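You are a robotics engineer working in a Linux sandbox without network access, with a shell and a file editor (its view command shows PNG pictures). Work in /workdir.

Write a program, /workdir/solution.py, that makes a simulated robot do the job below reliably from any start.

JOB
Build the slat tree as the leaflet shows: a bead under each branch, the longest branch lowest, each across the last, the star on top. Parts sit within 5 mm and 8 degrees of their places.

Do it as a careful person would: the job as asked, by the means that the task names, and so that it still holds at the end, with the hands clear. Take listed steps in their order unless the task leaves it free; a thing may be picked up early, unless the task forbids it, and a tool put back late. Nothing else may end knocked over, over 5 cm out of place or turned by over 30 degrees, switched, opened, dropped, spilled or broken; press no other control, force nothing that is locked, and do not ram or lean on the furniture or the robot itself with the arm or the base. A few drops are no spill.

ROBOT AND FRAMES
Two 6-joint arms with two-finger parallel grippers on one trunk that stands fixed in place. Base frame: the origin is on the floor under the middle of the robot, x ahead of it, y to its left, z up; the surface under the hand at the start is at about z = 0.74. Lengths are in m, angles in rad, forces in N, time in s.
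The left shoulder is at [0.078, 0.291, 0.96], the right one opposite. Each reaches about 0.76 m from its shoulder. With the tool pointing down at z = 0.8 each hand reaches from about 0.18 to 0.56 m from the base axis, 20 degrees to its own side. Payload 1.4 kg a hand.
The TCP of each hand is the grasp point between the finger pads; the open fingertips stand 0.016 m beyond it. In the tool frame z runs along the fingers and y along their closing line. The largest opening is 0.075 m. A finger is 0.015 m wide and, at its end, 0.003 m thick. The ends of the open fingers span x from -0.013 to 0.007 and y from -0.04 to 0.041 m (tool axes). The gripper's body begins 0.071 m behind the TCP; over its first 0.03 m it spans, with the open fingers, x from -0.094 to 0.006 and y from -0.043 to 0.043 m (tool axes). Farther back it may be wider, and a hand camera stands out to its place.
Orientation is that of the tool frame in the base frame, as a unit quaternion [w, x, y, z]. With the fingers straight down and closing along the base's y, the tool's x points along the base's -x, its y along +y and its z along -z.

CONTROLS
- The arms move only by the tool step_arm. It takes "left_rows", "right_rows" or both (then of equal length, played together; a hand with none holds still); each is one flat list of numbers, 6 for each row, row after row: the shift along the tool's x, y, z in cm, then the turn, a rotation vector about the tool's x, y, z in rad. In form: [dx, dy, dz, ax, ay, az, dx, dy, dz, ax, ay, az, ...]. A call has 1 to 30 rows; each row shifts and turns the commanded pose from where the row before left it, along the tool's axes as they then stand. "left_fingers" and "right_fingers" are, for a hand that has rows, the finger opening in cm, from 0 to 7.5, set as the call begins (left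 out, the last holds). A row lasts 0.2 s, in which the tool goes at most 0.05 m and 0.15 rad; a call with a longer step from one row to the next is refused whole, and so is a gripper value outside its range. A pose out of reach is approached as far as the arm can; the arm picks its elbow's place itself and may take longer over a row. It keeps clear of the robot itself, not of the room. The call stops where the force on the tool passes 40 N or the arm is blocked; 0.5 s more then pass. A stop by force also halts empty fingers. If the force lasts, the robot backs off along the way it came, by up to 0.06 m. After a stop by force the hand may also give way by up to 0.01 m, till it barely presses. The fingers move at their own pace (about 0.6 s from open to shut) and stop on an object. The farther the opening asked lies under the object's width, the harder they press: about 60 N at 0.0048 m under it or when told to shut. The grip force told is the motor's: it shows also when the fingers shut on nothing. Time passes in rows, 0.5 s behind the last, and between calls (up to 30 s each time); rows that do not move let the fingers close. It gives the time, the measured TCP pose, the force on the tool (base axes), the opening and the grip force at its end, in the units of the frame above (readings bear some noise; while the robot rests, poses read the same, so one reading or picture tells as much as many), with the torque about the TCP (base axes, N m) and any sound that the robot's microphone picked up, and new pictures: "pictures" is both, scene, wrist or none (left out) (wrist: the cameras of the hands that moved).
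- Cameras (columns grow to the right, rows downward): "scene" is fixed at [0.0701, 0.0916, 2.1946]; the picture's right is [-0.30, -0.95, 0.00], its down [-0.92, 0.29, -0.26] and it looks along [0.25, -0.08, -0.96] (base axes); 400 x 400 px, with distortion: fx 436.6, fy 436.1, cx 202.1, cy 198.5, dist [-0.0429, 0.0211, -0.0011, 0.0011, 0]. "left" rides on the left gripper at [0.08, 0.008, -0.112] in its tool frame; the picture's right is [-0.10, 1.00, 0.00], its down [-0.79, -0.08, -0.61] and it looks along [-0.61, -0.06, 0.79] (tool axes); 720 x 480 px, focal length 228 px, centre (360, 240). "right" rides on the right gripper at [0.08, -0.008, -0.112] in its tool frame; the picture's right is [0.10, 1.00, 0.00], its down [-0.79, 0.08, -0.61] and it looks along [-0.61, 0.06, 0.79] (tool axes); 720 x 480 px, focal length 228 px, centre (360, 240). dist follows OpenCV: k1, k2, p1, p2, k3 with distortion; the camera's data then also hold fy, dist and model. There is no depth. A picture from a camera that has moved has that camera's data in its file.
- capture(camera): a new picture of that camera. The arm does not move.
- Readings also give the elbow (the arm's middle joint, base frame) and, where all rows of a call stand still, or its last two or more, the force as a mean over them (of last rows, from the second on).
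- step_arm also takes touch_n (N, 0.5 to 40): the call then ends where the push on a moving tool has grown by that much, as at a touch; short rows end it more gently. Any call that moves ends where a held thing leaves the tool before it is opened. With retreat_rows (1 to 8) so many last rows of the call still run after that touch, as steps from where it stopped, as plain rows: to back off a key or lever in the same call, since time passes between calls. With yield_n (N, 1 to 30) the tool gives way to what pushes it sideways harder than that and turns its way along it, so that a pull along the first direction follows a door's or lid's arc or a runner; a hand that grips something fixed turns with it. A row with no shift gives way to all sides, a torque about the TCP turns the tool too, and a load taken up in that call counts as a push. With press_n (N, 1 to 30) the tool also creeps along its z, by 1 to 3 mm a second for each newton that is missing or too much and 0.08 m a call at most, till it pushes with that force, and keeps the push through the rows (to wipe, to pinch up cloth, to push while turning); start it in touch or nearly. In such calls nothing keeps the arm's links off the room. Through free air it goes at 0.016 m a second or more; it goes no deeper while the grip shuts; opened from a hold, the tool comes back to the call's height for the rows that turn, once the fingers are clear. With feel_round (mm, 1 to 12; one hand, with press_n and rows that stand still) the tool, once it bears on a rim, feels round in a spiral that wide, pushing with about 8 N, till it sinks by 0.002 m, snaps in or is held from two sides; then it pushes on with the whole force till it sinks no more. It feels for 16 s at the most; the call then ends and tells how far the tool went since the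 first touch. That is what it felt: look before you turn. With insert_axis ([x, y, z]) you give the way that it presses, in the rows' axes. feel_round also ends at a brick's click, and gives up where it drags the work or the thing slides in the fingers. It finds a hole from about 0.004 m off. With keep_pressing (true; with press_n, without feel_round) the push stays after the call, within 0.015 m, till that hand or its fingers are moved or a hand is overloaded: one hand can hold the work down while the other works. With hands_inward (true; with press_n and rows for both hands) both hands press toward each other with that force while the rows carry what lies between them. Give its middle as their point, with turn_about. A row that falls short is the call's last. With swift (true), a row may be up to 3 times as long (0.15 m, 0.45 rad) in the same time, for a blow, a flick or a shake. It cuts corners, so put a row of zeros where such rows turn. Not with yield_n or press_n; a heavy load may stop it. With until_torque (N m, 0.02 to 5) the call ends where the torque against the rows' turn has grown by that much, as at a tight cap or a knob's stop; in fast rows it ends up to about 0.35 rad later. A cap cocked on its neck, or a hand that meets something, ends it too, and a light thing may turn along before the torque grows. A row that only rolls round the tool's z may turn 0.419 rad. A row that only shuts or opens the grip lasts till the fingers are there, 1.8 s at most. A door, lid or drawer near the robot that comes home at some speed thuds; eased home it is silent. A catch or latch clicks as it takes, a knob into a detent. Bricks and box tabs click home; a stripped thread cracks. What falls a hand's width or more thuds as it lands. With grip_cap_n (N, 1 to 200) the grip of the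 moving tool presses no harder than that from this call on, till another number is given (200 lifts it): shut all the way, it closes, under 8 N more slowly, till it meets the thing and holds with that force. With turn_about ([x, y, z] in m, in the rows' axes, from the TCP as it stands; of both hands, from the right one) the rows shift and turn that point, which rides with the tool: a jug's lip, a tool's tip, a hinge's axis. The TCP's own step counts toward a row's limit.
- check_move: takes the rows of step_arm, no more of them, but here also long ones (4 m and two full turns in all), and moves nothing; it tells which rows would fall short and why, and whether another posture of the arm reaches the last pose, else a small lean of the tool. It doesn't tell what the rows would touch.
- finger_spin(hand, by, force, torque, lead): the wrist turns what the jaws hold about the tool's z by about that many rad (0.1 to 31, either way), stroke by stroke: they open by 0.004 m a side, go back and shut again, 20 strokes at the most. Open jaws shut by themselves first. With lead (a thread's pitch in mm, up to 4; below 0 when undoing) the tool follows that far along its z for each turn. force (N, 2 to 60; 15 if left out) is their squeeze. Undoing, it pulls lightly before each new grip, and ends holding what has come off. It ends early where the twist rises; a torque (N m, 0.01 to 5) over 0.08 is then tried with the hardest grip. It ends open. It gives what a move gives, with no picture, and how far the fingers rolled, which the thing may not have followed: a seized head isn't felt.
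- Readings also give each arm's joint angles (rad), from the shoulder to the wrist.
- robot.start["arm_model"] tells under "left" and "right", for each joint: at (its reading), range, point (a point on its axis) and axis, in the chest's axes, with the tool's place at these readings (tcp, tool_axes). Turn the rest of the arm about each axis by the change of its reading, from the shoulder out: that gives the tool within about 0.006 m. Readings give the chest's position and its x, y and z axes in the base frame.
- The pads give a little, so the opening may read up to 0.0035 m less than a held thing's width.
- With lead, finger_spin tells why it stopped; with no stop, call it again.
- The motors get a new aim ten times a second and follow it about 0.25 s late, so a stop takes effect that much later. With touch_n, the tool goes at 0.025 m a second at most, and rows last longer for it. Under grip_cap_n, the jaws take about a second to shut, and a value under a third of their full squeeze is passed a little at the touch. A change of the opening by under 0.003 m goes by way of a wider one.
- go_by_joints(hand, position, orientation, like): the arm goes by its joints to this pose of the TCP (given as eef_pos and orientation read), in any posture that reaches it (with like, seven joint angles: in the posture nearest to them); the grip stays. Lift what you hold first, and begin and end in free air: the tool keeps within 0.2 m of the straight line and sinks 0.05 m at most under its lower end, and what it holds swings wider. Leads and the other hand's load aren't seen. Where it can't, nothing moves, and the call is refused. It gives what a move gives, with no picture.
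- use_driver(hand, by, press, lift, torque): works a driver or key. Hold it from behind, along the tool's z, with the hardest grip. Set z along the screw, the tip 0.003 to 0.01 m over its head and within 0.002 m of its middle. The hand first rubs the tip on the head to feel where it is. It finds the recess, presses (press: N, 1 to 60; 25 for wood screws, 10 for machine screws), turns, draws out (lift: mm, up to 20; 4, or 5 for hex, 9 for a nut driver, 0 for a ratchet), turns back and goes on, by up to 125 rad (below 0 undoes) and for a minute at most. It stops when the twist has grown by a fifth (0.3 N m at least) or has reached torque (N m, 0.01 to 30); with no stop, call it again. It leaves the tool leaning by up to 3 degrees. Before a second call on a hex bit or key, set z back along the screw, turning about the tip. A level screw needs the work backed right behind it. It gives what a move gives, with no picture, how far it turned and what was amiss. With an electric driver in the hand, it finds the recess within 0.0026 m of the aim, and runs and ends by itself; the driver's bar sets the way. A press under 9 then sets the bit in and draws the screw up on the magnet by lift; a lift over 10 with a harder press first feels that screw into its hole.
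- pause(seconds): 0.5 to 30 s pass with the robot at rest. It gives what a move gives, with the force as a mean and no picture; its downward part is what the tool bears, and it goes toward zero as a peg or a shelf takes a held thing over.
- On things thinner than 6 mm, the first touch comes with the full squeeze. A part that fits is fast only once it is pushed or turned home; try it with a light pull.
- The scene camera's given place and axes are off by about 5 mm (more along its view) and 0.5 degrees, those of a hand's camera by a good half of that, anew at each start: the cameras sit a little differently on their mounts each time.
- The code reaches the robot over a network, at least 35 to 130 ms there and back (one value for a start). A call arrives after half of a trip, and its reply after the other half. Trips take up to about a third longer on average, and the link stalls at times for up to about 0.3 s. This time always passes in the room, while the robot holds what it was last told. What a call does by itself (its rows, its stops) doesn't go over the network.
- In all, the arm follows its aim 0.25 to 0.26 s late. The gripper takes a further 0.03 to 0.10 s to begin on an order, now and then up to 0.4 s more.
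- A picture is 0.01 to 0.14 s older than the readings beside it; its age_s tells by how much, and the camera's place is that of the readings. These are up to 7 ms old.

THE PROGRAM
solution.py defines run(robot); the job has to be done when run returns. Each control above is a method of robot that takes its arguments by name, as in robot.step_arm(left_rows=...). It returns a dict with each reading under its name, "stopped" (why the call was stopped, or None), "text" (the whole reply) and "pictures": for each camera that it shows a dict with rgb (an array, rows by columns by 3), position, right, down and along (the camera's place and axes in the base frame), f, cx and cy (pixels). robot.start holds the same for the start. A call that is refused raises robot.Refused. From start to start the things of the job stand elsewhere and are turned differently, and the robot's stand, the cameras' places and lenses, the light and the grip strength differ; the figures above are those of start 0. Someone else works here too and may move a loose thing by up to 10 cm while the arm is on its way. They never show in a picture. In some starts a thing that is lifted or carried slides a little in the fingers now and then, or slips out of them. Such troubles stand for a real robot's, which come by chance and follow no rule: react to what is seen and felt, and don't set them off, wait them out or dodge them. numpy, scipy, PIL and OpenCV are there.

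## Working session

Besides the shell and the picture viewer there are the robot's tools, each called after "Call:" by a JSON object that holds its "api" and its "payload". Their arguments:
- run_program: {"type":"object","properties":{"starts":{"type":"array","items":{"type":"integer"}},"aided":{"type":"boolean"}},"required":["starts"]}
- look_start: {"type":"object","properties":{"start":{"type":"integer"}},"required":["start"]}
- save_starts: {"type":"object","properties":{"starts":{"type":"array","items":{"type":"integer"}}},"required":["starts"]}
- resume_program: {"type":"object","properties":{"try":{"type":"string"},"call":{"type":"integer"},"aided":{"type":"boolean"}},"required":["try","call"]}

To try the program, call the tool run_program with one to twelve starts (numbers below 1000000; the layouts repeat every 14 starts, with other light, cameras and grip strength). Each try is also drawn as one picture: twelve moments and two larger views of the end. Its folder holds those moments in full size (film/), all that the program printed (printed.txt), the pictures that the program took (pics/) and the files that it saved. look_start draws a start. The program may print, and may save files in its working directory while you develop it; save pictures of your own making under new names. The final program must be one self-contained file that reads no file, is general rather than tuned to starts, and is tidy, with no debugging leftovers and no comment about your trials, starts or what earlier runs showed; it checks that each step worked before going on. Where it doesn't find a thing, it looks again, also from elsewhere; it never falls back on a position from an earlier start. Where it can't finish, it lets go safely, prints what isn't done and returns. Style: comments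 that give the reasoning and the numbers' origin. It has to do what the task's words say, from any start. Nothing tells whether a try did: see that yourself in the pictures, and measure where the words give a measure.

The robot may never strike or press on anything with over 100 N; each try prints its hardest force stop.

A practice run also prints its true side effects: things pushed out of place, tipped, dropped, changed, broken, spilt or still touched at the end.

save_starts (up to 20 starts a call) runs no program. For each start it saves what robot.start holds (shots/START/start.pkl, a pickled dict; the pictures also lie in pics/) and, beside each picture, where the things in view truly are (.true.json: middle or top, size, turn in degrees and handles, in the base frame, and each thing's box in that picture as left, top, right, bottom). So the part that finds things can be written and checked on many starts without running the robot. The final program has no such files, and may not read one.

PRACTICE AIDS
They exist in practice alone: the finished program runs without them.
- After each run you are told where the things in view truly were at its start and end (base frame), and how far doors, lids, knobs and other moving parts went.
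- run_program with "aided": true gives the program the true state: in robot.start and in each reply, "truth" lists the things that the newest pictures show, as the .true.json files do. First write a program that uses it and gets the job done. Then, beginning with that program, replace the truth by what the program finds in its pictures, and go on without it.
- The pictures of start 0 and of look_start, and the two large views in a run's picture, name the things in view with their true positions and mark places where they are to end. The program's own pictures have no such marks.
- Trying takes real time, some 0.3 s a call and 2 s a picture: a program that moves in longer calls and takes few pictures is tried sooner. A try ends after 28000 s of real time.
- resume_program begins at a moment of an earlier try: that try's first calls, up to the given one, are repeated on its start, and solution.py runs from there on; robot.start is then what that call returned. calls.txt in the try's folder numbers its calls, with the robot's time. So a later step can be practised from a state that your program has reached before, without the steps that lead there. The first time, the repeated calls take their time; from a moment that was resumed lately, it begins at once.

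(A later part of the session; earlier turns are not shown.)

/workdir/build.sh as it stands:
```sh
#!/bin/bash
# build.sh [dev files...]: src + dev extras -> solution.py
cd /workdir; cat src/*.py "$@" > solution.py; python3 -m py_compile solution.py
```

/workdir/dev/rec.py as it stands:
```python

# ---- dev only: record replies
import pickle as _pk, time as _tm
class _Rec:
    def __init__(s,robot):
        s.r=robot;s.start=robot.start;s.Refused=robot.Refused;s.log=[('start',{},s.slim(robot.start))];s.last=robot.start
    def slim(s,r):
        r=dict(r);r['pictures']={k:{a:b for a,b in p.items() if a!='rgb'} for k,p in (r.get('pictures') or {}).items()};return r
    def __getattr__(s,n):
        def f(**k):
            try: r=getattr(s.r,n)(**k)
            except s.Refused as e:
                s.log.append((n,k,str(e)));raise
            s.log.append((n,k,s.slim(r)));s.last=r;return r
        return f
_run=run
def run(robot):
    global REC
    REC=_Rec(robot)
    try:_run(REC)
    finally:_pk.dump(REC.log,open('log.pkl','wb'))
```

```bash
cd /workdir; sed -n 1,240p src/h_build.py
```

```text
# ---------------------------------------------------------------- building

ENTRY = 0.012  # three times the trunk's taper: by then a part is on, or plainly held up
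LIGHT_GRIP = 4  # N: ten times the weight of a part
LOWEST = 0.15  # under the trunk's tip: farther down, 1 mm of the hand's miss would tilt the top by over 3 mm
MAX_STEPS, MAX_MISHAPS = 120, 20
# Where to look for a thing that is missing: beside the robot's shelf first, which the survey sees worst.
LOOKOUTS = [(x, side * y) for x in (0.17, 0.45, 0.68) for y in (0.52, 0.3, 0.08) for side in (-1, 1)]


class Builder(Rig):
    def __init__(self, robot):
        super().__init__(robot)
        self.tree = []  # the stand and what is mounted on it, from below
        self.hemmed_in, self.cleared = set(), []  # shapes that no hand got at, and parts put aside for them
        self.outlooks = []  # places from which things were inspected

    def seat(self):
        """Where the next part of the leaflet goes."""
        shape, stand = KIT[len(self.tree)], self.tree[0]
        if shape is TRUNK:
            return Seat(stand, shape, (STAND_HEIGHT + TRUNK_LENGTH) / 2 - STAND_DEPTH, STAND_DEPTH, [0])
        trunk, stack = self.tree[1], self.tree[2:]
        foot = STAND_DEPTH - TRUNK_LENGTH / 2 + sum(part.shape.height for part in stack)
        turns = [yaw_of(part.guess) for part in stack if part.shape is not BEAD]
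        if shape is BEAD:
            turns = [0]
        elif shape is STAR:  # the leaflet shows it in line with the longest branch
            turns = turns[:1]
        else:
            turns = [turns[-1] + math.pi / 2] if turns else [0, math.pi / 2]
        return Seat(trunk, shape, foot + shape.height / 2, TRUNK_LENGTH / 2 - foot, turns)

    # Looking

    def inspect(self, arm, points, distance, slope, *left_out):
        """A view of these points, as a list (empty where this arm has none): from a new place, with little hidden."""
        def drawback(tool):
            shown = unhidden((tool @ arm.mount)[:3, 3], circle(0.12, 0) + points.mean(0), hand_pieces(tool, arm.widest(), False))
            return sum(norm(tool[:3, 3] - place) < 0.05 for place in self.outlooks) - shown.mean()

        hiders = [piece for thing in self.scene.things if thing not in left_out for piece in thing.pieces()]
        tools = islice(self.viewpoints(arm, points, hiders, self.room(), distance, slope), 20)
        for tool in sorted(tools, key=drawback)[:4:3]:
            self.outlooks.append(tool[:3, 3])
            with suppress(Mishap):
                self.arrive(arm, [tool], arm.widest())
                return self.look(arm)
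        return []

    def nearest_arms(self, xy):
        return sorted(self.arms, key=lambda arm: (bool(arm.held), norm(arm.foot[:2] - xy)))

    def looks_at(self, points, distance, slope, *left_out):
        """Views of these points, as they are asked for: from where both hands are, then from nearer by each."""
        yield self.look(*sorted(self.arms, key=lambda arm: norm(arm.tool[:3, 3] - points.mean(0))))
        for arm in self.nearest_arms(points.mean(0)[:2]):
            yield self.inspect(arm, points, distance, slope, *left_out)

    def search(self, count, places=()):
        """Look till so many parts are known: from both sides at the likely places, then all over the table."""
        looks = [(arm, xy) for xy in places for arm in self.nearest_arms(xy)]
        for arm, xy in looks + [(self.nearest_arms(xy)[0], xy) for xy in LOOKOUTS]:
            if len(self.scene.parts) < min(count, len(KIT)):
                spot = circle(0.02, TABLE_Z + 0.02, 6) + [*xy, 0]
                for view in self.inspect(arm, spot, 0.28, 55 * DEG, *self.scene.parts):
                    SHOW('search', [view], [], [])
                    for part in self.scene.notice(view, self.tree):
                        if part.shape in self.scene.missing():
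                            self.examine(part, [view])

    def examine(self, part, views):
        """Admit a part that was sighted. Whether it lies askew on something shows only from several sides."""
        arms, points = (views[0].arm, self.other(views[0].arm)), apply(raised(part.T, 0.01), part.shape.corners)
        for slope in (65 * DEG, 35 * DEG):
            views += first(self.inspect(arm, points, 0.2, slope, *self.scene.parts) for arm in arms) or []
        self.scene.admit(self.scene.best_tilt(part, views), views)
        SHOW('examined', views[::-1], [part], [m for v in views for m in trace(v, part, self.scene.things, 2)])
        LOG('admitted', part.shape.name, part in self.scene.parts, len(views), part.T[:3, 3] * 1e3, part.T[2, :3])

    def lose(self, part, xy):
        self.scene.parts.remove(part)
        self.scene.lost_at.append(xy)

    def see_stand(self):
        """The stand's turn shows only in its small hole, to some 2.5 degrees in a near view; the middle one of three counts."""
        for stand in self.tree:
            hole, turns = apply(stand.T, STAND.rims[1][0]), []
            for _ in range(3):
                views = first(self.inspect(arm, hole, 0.15, 65 * DEG, stand) for arm in self.nearest_arms(stand.xy))
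                self.scene.best_turn(stand, views or [])
                turns.append(np.exp(4j * yaw_of(self.scene.lay(stand).T)))  # a quarter turn makes no difference
                SHOW('stand', views, [stand], []) if views else 0
            middle = min(turns, key=lambda turn: abs(np.subtract(turns, turn)).sum())
            stand.expect(pose(rot_z(np.angle(middle) / 4), stand.T[:3, 3]))

    def see_loose(self, arm, part):
        """Measure a part anew, right before the hand goes down to it."""
        view = self.look(arm)[0]
        marks = match([view], [part], self.scene.things, [part.loosen(0.003, 0.05, 0.0005)], (8, 4, 2, 2))
        SHOW('before', [view], [part], marks)
        self.scene.ground(part)
        if not borne_out(marks, part):
            self.lose(part, part.xy)
            raise Mishap(f"the {part.shape.name} is no longer where it was")

    def see_held(self, arm, *watchers):
        """Measure how a part sits in the fingers; tells whether it is seen there."""
        def attempt(bonus, guess, shift, turn, reaches):
            marks = match(views, [part], self.tree, views[1:] + [part.pinch(guess, shift, turn)], reaches)
            return agreement(marks, part)[0] + bonus, part.local

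        views, part = self.look(arm, *watchers), arm.held
        if not arm.holds():
            arm.held = None
            self.lose(part, arm.tool[:2, 3])
            raise Mishap(f"the {part.shape.name} has slipped out")
        # Most likely it sits as it was taken. A thing of its colour behind it can spoil a fifth
        # of its outline, so a slide is believed only where it fits better by that much.
        before = part.local
        results = [attempt(0.2, arm.taken.local, 0.002, 0.03, (4, 3, 2, 2))]
        for x, z, turn in sorted(product((0, -0.007, 0.007), (0, -0.007, 0.007), (0, -0.3, 0.3)), key=np.count_nonzero):
            slid = pose(rot_y(turn), PAD + [x, 0, z]) @ pose(p=-PAD) @ before
            results.append(attempt(-0.05 * np.count_nonzero([x, z, turn]), slid, 0.004, 0.1, (10, 6, 3, 2, 2)))
            score, local = max(results, key=lambda result: result[0])
            if score > 0.8:  # no false fit shows that much
                break
        seen, tilt = score > 0.6, 0.02 if part.shape is BEAD else 0.05  # a bead's outline tells little about its tilt
        part.pinch(local if seen else before, 0.003, tilt)
        SHOW('held', views, [part], [])
        LOG('in hand', len(results), results[0][0] - 0.2, score, (local - arm.taken.local)[:3, 3] * 1e3, rotvec(local[:3, :3] @ arm.taken.local[:3, :3].T) / DEG)
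        return seen

    def fit_tree(self, views, *more):
        """Measure the tree, which wobbles and slides a little at each touch, as the first view sees it."""
        stand, *others = parts = [*self.tree, *more]
        free = views[1:] + [self.scene.lay(stand).loosen(0.004, 0.02, 0.0007, 0.003), *others]
        marks = match(views, parts, self.scene.things, free, (8, 4, 2, 2))
        SHOW('tree', views, self.tree[:2] + list(more), marks) if views else 0
        return marks

    def find_tree(self):
        """Look for a tree that is not where it was; tells whether it is found."""
        stand, before = self.tree[0], self.tree[0].T
        for views in self.looks_at(circle(0.05, TABLE_Z + 0.08, 6) + [*stand.xy, 0], 0.32, 45 * DEG, *self.tree):
            if views:
                stand.expect(seek_tree(views, self.tree))
                marks = self.fit_tree(views)
                if agreement(marks, self.tree[:2][-1])[0] > 0.45:
                    return True
                stand.expect(before)
        return False

    def see_top(self):
        """Whether the part that was mounted last is seen on its seat."""
        part = self.tree[-1]
        for views in self.looks_at(apply(part.T, part.shape.corners), 0.25, 20 * DEG, *self.tree):
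            if borne_out(self.fit_tree(views), part) and norm((part.local - part.guess)[:3, 3]) < 0.005:
                return True
            part.expect(part.guess, part.spread)
        return False

    # Handling

    def take(self, plan):
        _, part, grip, _ = plan
        arm, opening = grip.arm, grip.opening(part.T, self.room(part))
        self.arrive(arm, grip.approach(part.T), opening)
        self.see_loose(arm, part)
        high, over, tool = grip.approach(part.T)
        try:
            self.glide(arm, over, tool)
            self.settle(arm, tool)
            self.grip(arm, SHUT)
            LOG('width', arm.now.opening, grip.width)
            if not -0.006 < arm.now.opening - grip.width < 0.001:  # the pads give by up to 3.5 mm
                raise arm.mishap(tool, f"missed the {part.shape.name}")
            part.lay_at.append(part.T)
            arm.held, arm.taken, arm.tries, arm.drift = part, grip.closed(part.T), 0, np.zeros(3)
            part.expect(arm.taken.local).parent = Estimate().expect(arm.tool)
            self.glide(arm, over, high)
        except Mishap:  # also what does not come up freely is let go
            self.lose(part, part.xy)
            self.release(arm, opening)
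            self.glide(arm, over, high)
            raise

    def put(self, plan):
        _, part, grip, goal = plan
        arm, opening = grip.arm, grip.opening(goal, self.room())
        high, over, tool = grip.approach(goal)
        hang = lowest(part.shape.pieces(goal)) - lowest(part.shape.pieces(tool @ part.local))
        self.arrive(arm, [raised(high, max(hang, 0)), over, tool])
        as_planned = self.see_held(arm) and abs(apply(part.local - grip.local, part.shape.corners)).max() < 0.006
        try:
            if not as_planned:  # held lightly, it gives way in the fingers if it touches down early
                self.grip(arm, SHUT, LIGHT_GRIP)
            self.glide(arm, over, tool)
            self.settle(arm, tool)
            self.release(arm, opening)
            part.parent = None
            self.scene.ground(part.expect(arm.tool @ grip.local))
        finally:
            if not as_planned:
                self.lose(part, part.xy)
                self.release(arm, opening)
            self.glide(arm, over, high)

    def push(self, plan):
        """Drag or swing a part with the shut fingertips; where it has got to is looked for afterward."""
        _, part, tip, way = plan
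        arm, last = tip.arm, (way[-1] - way[-2])[:3, 3]
        self.arrive(arm, [perch(tip.tool(T)) for T in way], SHUT)
        self.see_loose(arm, part)
        # Aimed 2.5 mm too low, the tip presses with some 4 N. Its play in a hole and the arm's give take 6 mm of the way.
        way = [part.T, *way[1:], shifted(way[-1], 0.006 * last / norm(last))]
        hover, tools = raised(tip.tool(part.T), HOVER), [raised(tip.tool(T), part.T[2, 3] - T[2, 3] - 0.0025) for T in way]
        self.lose(part, way[-1][:2, 3])
        try:
            self.glide(arm, hover)
            self.settle(arm, hover)
            self.glide(arm, tools[0], pace=0.1)
            LOG('tip down', (arm.tool - tools[0])[:3, 3] * 1e3, arm.now.force)
            self.glide(arm, *takewhile(lambda tool: arm.motors_for(tool)[1] >= 0, tools), pace=0.12)
            LOG('pulled', (arm.tool - tools[-1])[:3, 3] * 1e3, arm.now.force, 'goal', way[-2][:3, 3] * 1e3, yaw_of(way[-2]) / DEG)
        finally:
            self.glide(arm, raised(arm.tool, HOVER), perch(arm.tool))

    def watch(self, plan, seat, drop):
        """Post the other hand's camera where it sees part and trunk meet, across the carrying hand's view."""
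        _, part, grip, local = plan
        arm, watcher = grip.arm, self.other(grip.arm)
        way = [grip.tool(seat.pose(local, above)) for above in (seat.slide + HOVER, seat.slide + ARRIVAL, (seat.slide + drop) / 2, drop)]
        swept = [piece for tool in way + [backed(way[-1], RETREAT)] for piece in arm.pieces(arm.motors_for(tool)[0])]
        mouth = seat.pose(local, seat.slide - part.shape.height / 2)[:3, 3]
        points = mouth + np.outer(np.linspace(0, 0.06, 7) if part.shape is TRUNK else np.linspace(-0.008, 0.006, 7), UP)
        hiders = hand_pieces(way[0], grip.width) + [piece for f in self.scene.fixtures for piece in f.pieces()]
        room = Room([t for t in self.scene.things if t is not part], swept + arm.pieces())
        for tool in self.viewpoints(watcher, points, hiders, room, 0.22, 25 * DEG):
            if abs(tool[:3, 1] @ way[0][:3, 1]) < 0.8:
```

```bash
cd /workdir; sed -n 241,470p src/h_build.py
```

```text
                return self.travel(watcher, tool, OPEN)
        LOG('NO WATCH')
        return self.rest(watcher)

    def measure(self, plan, seat, above):
        """How far the held part's lower end is off its way, so far above the seat: shift, and turn in rad."""
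        _, part, grip, local = plan
        arms = grip.arm, self.other(grip.arm)
        for again in (False, True):
            if again and not self.see_held(*arms):
                raise Mishap(f"the {part.shape.name} can't be seen in the fingers")
            marks = self.fit_tree(self.look(*arms), part)
            if agreement(marks, part)[0] > 0.5:
                break
        if above > seat.slide and max(agreement(marks, p)[0] for p in (seat.base, self.tree[-1])) < 0.3:
            self.find_tree()
            raise Mishap(f"the {seat.base.shape.name} is no longer where it was")
        grip.local, goal = part.local, seat.pose(local, above)
        low = -np.sign(goal[2, 2]) * part.shape.height / 2 * UP
        shift, turn = apply(part.T, low) - apply(goal, low), rotvec(part.T[:3, :3] @ goal[:3, :3].T)
        LOG('off', above - seat.slide, shift * 1e3, turn / DEG, grip.arm.now.force)
        return shift, norm(turn[:2] if part.shape is BEAD else turn)

    def enter(self, plan, seat):
        """Line the part up by both cameras and feed its first bit; tells whether it went on."""
        _, part, grip, local = plan
        # The taper takes up 2.8 mm. Friction leaves a random 1 to 2 mm of each correction, so
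        # the demand is eased from one correction to the next.
        for within in np.linspace(0.0012, 0.0024, 7):
            self.glide(grip.arm, grip.tool(seat.pose(local, seat.slide + HOVER)))
            shift, turn = self.measure(plan, seat, seat.slide + HOVER)
            if norm(seat.base.T[:2, 2]) > 3.5 * DEG:  # twice what its play allows: something pushes the trunk
                return False
            if norm(shift[:2]) < within and turn < 2 * DEG:
                break
            self.correct(grip.arm, shift)
        # In the same posture friction leads the hand astray the same way, so an earlier miss is made up for.
        self.glide(grip.arm, shifted(grip.tool(seat.pose(local, seat.slide - ENTRY)), -grip.arm.drift), pace=0.08)
        shift, turn = self.measure(plan, seat, seat.slide - ENTRY)
        grip.arm.drift = np.clip(grip.arm.drift + shift * [1, 1, 0], -0.003, 0.003)
        return norm(shift[:2]) < 0.006 and shift[2] < 0.75 * ENTRY and turn < 8 * DEG

    def lower(self, plan, seat, drop):
        """Bring a part that has entered to where it is let go, 30 mm at a time, unless it binds.

        Its play lets the trunk's top lean by 7 mm, and the stack keeps any lean with which it
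        is laid. So the part goes down the plumb line, and the trunk's lean tells the hand's miss.
        """
        _, part, grip, local = plan
        arm, start = grip.arm, seat.slide - ENTRY
        if part.shape is BEAD:  # held lightly, it follows the trunk instead of binding on it
            self.grip(arm, SHUT, LIGHT_GRIP)
        end = -0.004 if part.shape in (TRUNK, STAR) else max(drop, seat.slide - LOWEST)  # these are pressed home with some 5 N
        if part.shape is TRUNK:  # twisted against the heavy stand it would jam; wiggled, it sinks at each reversal
            wiggle = zip(np.array([4, -4, 4, -4, 3, -2]) * DEG, np.linspace(start, end, 6))
            self.glide(arm, *(grip.tool(seat.pose(pose(rot_z(turn)) @ local, above)) for turn, above in wiggle), pace=0.15)
        top = shifted(grip.tool(seat.pose(local, start)), -seat.lean(local, start))
        for above in np.linspace(start, end, 2 + int(abs(start - end) / 0.03))[1:]:
            tool = raised(top, above - start)
            self.glide(arm, tool, pace=0.2)
            if arm.tool[2, 3] > tool[2, 3] + 0.008:
                break
            self.fit_tree(self.look(arm, self.other(arm)), part)
            LOG('down', above, (arm.tool - tool)[:3, 3] * 1e3, arm.now.force, 'miss', seat.lean(local, above)[:2] * 1e3, 'lean', seat.base.T[:2, 2] * 237)
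            self.correct(arm, 1.6 * seat.lean(local, above))

    def move_stand(self, arm):
        """If need be, slide the stand by its trunk till both ways of the branches are in easy reach."""
        plan = plan_stand(self, self.tree[0], arm)
        if plan:
            _, stand, grip, goal = plan
            self.rest(self.other(arm))
            # Going a tenth too far and back takes up the trunk's play and leaves it unloaded.
            LOG('stand to', (goal - stand.T)[:3, 3] * 1e3, (yaw_of(goal) - yaw_of(stand.T)) / DEG, threading_strain(self.arms, stand.T), plan.cost)
            try:
                self.glide(arm, grip.tool(partway(stand.T, goal, 1.1)), grip.tool(goal), pace=0.15)
            finally:
                self.scene.lay(stand.expect(arm.tool @ grip.local))
                LOG('stand moved', (arm.tool - grip.tool(goal))[:3, 3] * 1e3, arm.now.force)

    def mount(self, plan, seat):
        _, part, grip, local = plan
        arm, drop = grip.arm, seat.recall(seat.drop, grip, local)
        arm.tries += 1
        self.watch(plan, seat, drop)
        self.travel(arm, grip.tool(seat.pose(local, seat.slide + ARRIVAL)))
        self.measure(plan, seat, seat.slide + ARRIVAL)
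        entered = False
        try:
            if self.enter(plan, seat):
                entered = part.shape is not TRUNK  # that stands only once it is two thirds in
                self.lower(plan, seat, drop)
                entered = entered or self.measure(plan, seat, 0)[0][2] < STAND_DEPTH / 3
                if entered and part.shape is TRUNK:
                    self.move_stand(arm)
        except Mishap as mishap:
            print(f"{part.shape.name}: {mishap}")
        if arm.holds() and not entered:
            self.glide(arm, raised(arm.tool, HOVER + 0.003), grip.tool(seat.pose(local, seat.slide + ARRIVAL)), pace=0.1)
            raise Mishap(f"the {part.shape.name} did not go on")
        self.release(arm, grip.width + RELEASE)
        self.tree.append(seat.fill(part, local))
        self.glide(arm, backed(arm.tool, RETREAT))
        # What was seen to be on the trunk can't have left it, so it is enough that the tree still stands.
        if not (self.see_top() or (entered and self.find_tree())):
            self.lose(self.tree.pop(), seat.base.xy)
            raise Mishap(f"the {part.shape.name} is not on its seat")
        LOG('STANDS', len(self.tree), self.tree[1].T[:2, 2] * 237)

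    # The job

    def step(self):
        """Do the next thing that the leaflet's next part needs."""
        for arm in self.arms:
            if arm.held:
                return self.deliver(arm, self.seat())
        places, self.scene.lost_at = self.scene.lost_at, []
        self.search(len(self.scene.parts) + len(places), places)
        seat = self.seat()
        parts = sorted((p for p in self.scene.all(seat.shape) if p not in self.tree), key=lambda p: norm(p.xy - seat.base.xy))
        if not parts:
            self.scene.lost_at.append(seat.base.xy)
            raise Mishap(f"no {seat.shape.name} is to be seen")
        # A bead close behind the stand comes first: later on, the branches would bar the way to it.
        for some in ([p for p in parts if norm(p.xy - seat.base.xy - [0.12, 0]) < 0.09], parts):
            plan = (cheapest(plan_mount(self, p, p.T, seat) for p in some)
                    or first(plan_shift(self, p, p.T, seat) for p in some))
            if plan:
                LOG('take', plan.part.shape.name, plan.grip.arm.name, lean_of(plan.grip.tool(plan.part.T)) / DEG, plan.cost)
                return self.take(plan)
        plan = first(planner(self, p) for planner in (plan_shove, plan_drag, plan_turn) for p in parts)
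        if plan:
            LOG('push', plan.part.shape.name, plan.grip.arm.name)
            return self.push(plan)
        return self.make_room(parts[0])

    def make_room(self, part):
        """For a part that no hand gets at: a fresh look first, then its neighbours are put aside, the nearest first."""
        near = [p for p in self.scene.parts if p not in [part, *self.tree, *self.cleared] and norm(p.xy - part.xy) < 0.25]
        for other in sorted(near, key=lambda p: norm(p.xy - part.xy)) if part.shape in self.hemmed_in else ():
            plan = plan_shift(self, other, other.T, None)
            if plan:
                LOG('clear', other.shape.name)
                self.cleared.append(other)
                return self.take(plan)
            plan = plan_drag(self, other)
            if plan:
                LOG('push', 'neighbour')
                return self.push(plan)
        self.hemmed_in.add(part.shape)
        self.lose(part, part.xy)
        raise Mishap(f"no hand gets at the {part.shape.name}")

    def deliver(self, arm, seat):
        """Mount what a hand holds, or put it down: for a better grip, or because its turn has not come."""
        part, seen = arm.held, self.see_held(arm)
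        grip, due = arm.taken.slid(part.local), part.shape is seat.shape
        if part.shape is TRUNK and arm.tries:
            self.see_stand()
        plan = due and seen and arm.tries < 4 and plan_mount(self, part, part.T, seat, grip)
        if plan:
            LOG('mount', part.shape.name, plan.cost)
            return self.mount(plan, seat)
        plan = plan_put(self, arm, seat if due else None)
        if not plan:
            raise Mishap(f"there is no place to put the {part.shape.name} down")
        LOG('put', part.shape.name, plan.cost)
        return self.put(plan)

    def build(self):
        self.survey()
        self.search(len(KIT))
        self.tree, mishaps = self.scene.all(STAND), 0
        self.see_stand()
        for _ in range(MAX_STEPS):
            if 0 < len(self.tree) < len(KIT) and mishaps < MAX_MISHAPS:
                try:
                    self.step()
                except (Mishap, self.robot.Refused) as mishap:
                    print(f"Trying again: {mishap}")
                    LOG('MISHAP', mishap)
                    mishaps += 1

    def let_go(self, arm):
        """Put down what a hand still holds: at a free place or, failing that, as low as it gets under its rest."""
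        def free(tool):
            pieces = arm.pieces(arm.motors_for(tool)[0])
            return strain(arm, tool) < math.inf and lowest(pieces) > TABLE_Z + TRAY_FLOOR and room.clear(pieces, 0.002)

        room = self.room()
        for _ in range(3):
            plan = arm.holds() and plan_put(self, arm)
            if plan:
                with suppress(Mishap):
                    self.put(plan)
        if arm.holds():
            with suppress(Mishap):
                self.rest(arm)
            with suppress(Mishap):
                self.glide(arm, arm.tool, *takewhile(free, between(arm.tool, raised(arm.tool, -0.4), 0.004)))
            self.release(arm, arm.taken.width + RELEASE)
        arm.held = None

    def finish(self):
        """Take both hands clear, empty."""
        for arm in sorted(self.arms, key=lambda arm: not arm.held):
            try:
                self.let_go(arm)
                self.rest(arm)
            except (Mishap, self.robot.Refused) as mishap:
                print(f"The {arm.name} arm stays where it is: {mishap}")


def run(robot):
    builder = Builder(robot)
    try:
        builder.build()
    except Exception as error:  # whatever it is, the hands still have to let go and get clear
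        print(f"Giving up: {error!r}")
        LOG(__import__('traceback').format_exc())
    builder.finish()
    left = [shape.name for shape in KIT[len(builder.tree):]]
    print("Not mounted: " + ", ".join(left) if left else "The tree is built.")
```

```bash
cd /workdir; cp -r src src_e19; ./build.sh dev/dbg.py dev/rec.py; grep -n "skew" solution.py | head
```

```text
1430:        lines = [rot_z(skew * DEG) @ x for skew in (0, -10, 10, -18, 18)]
1529:        unsure = 10 * (norm(middle) + width) + 10 * abs(line[0] * line[1]) * (shape is STAR)  # off centre, wide or askew
1896:        """Admit a part that was sighted. Whether it lies askew on something shows only from several sides."""
```

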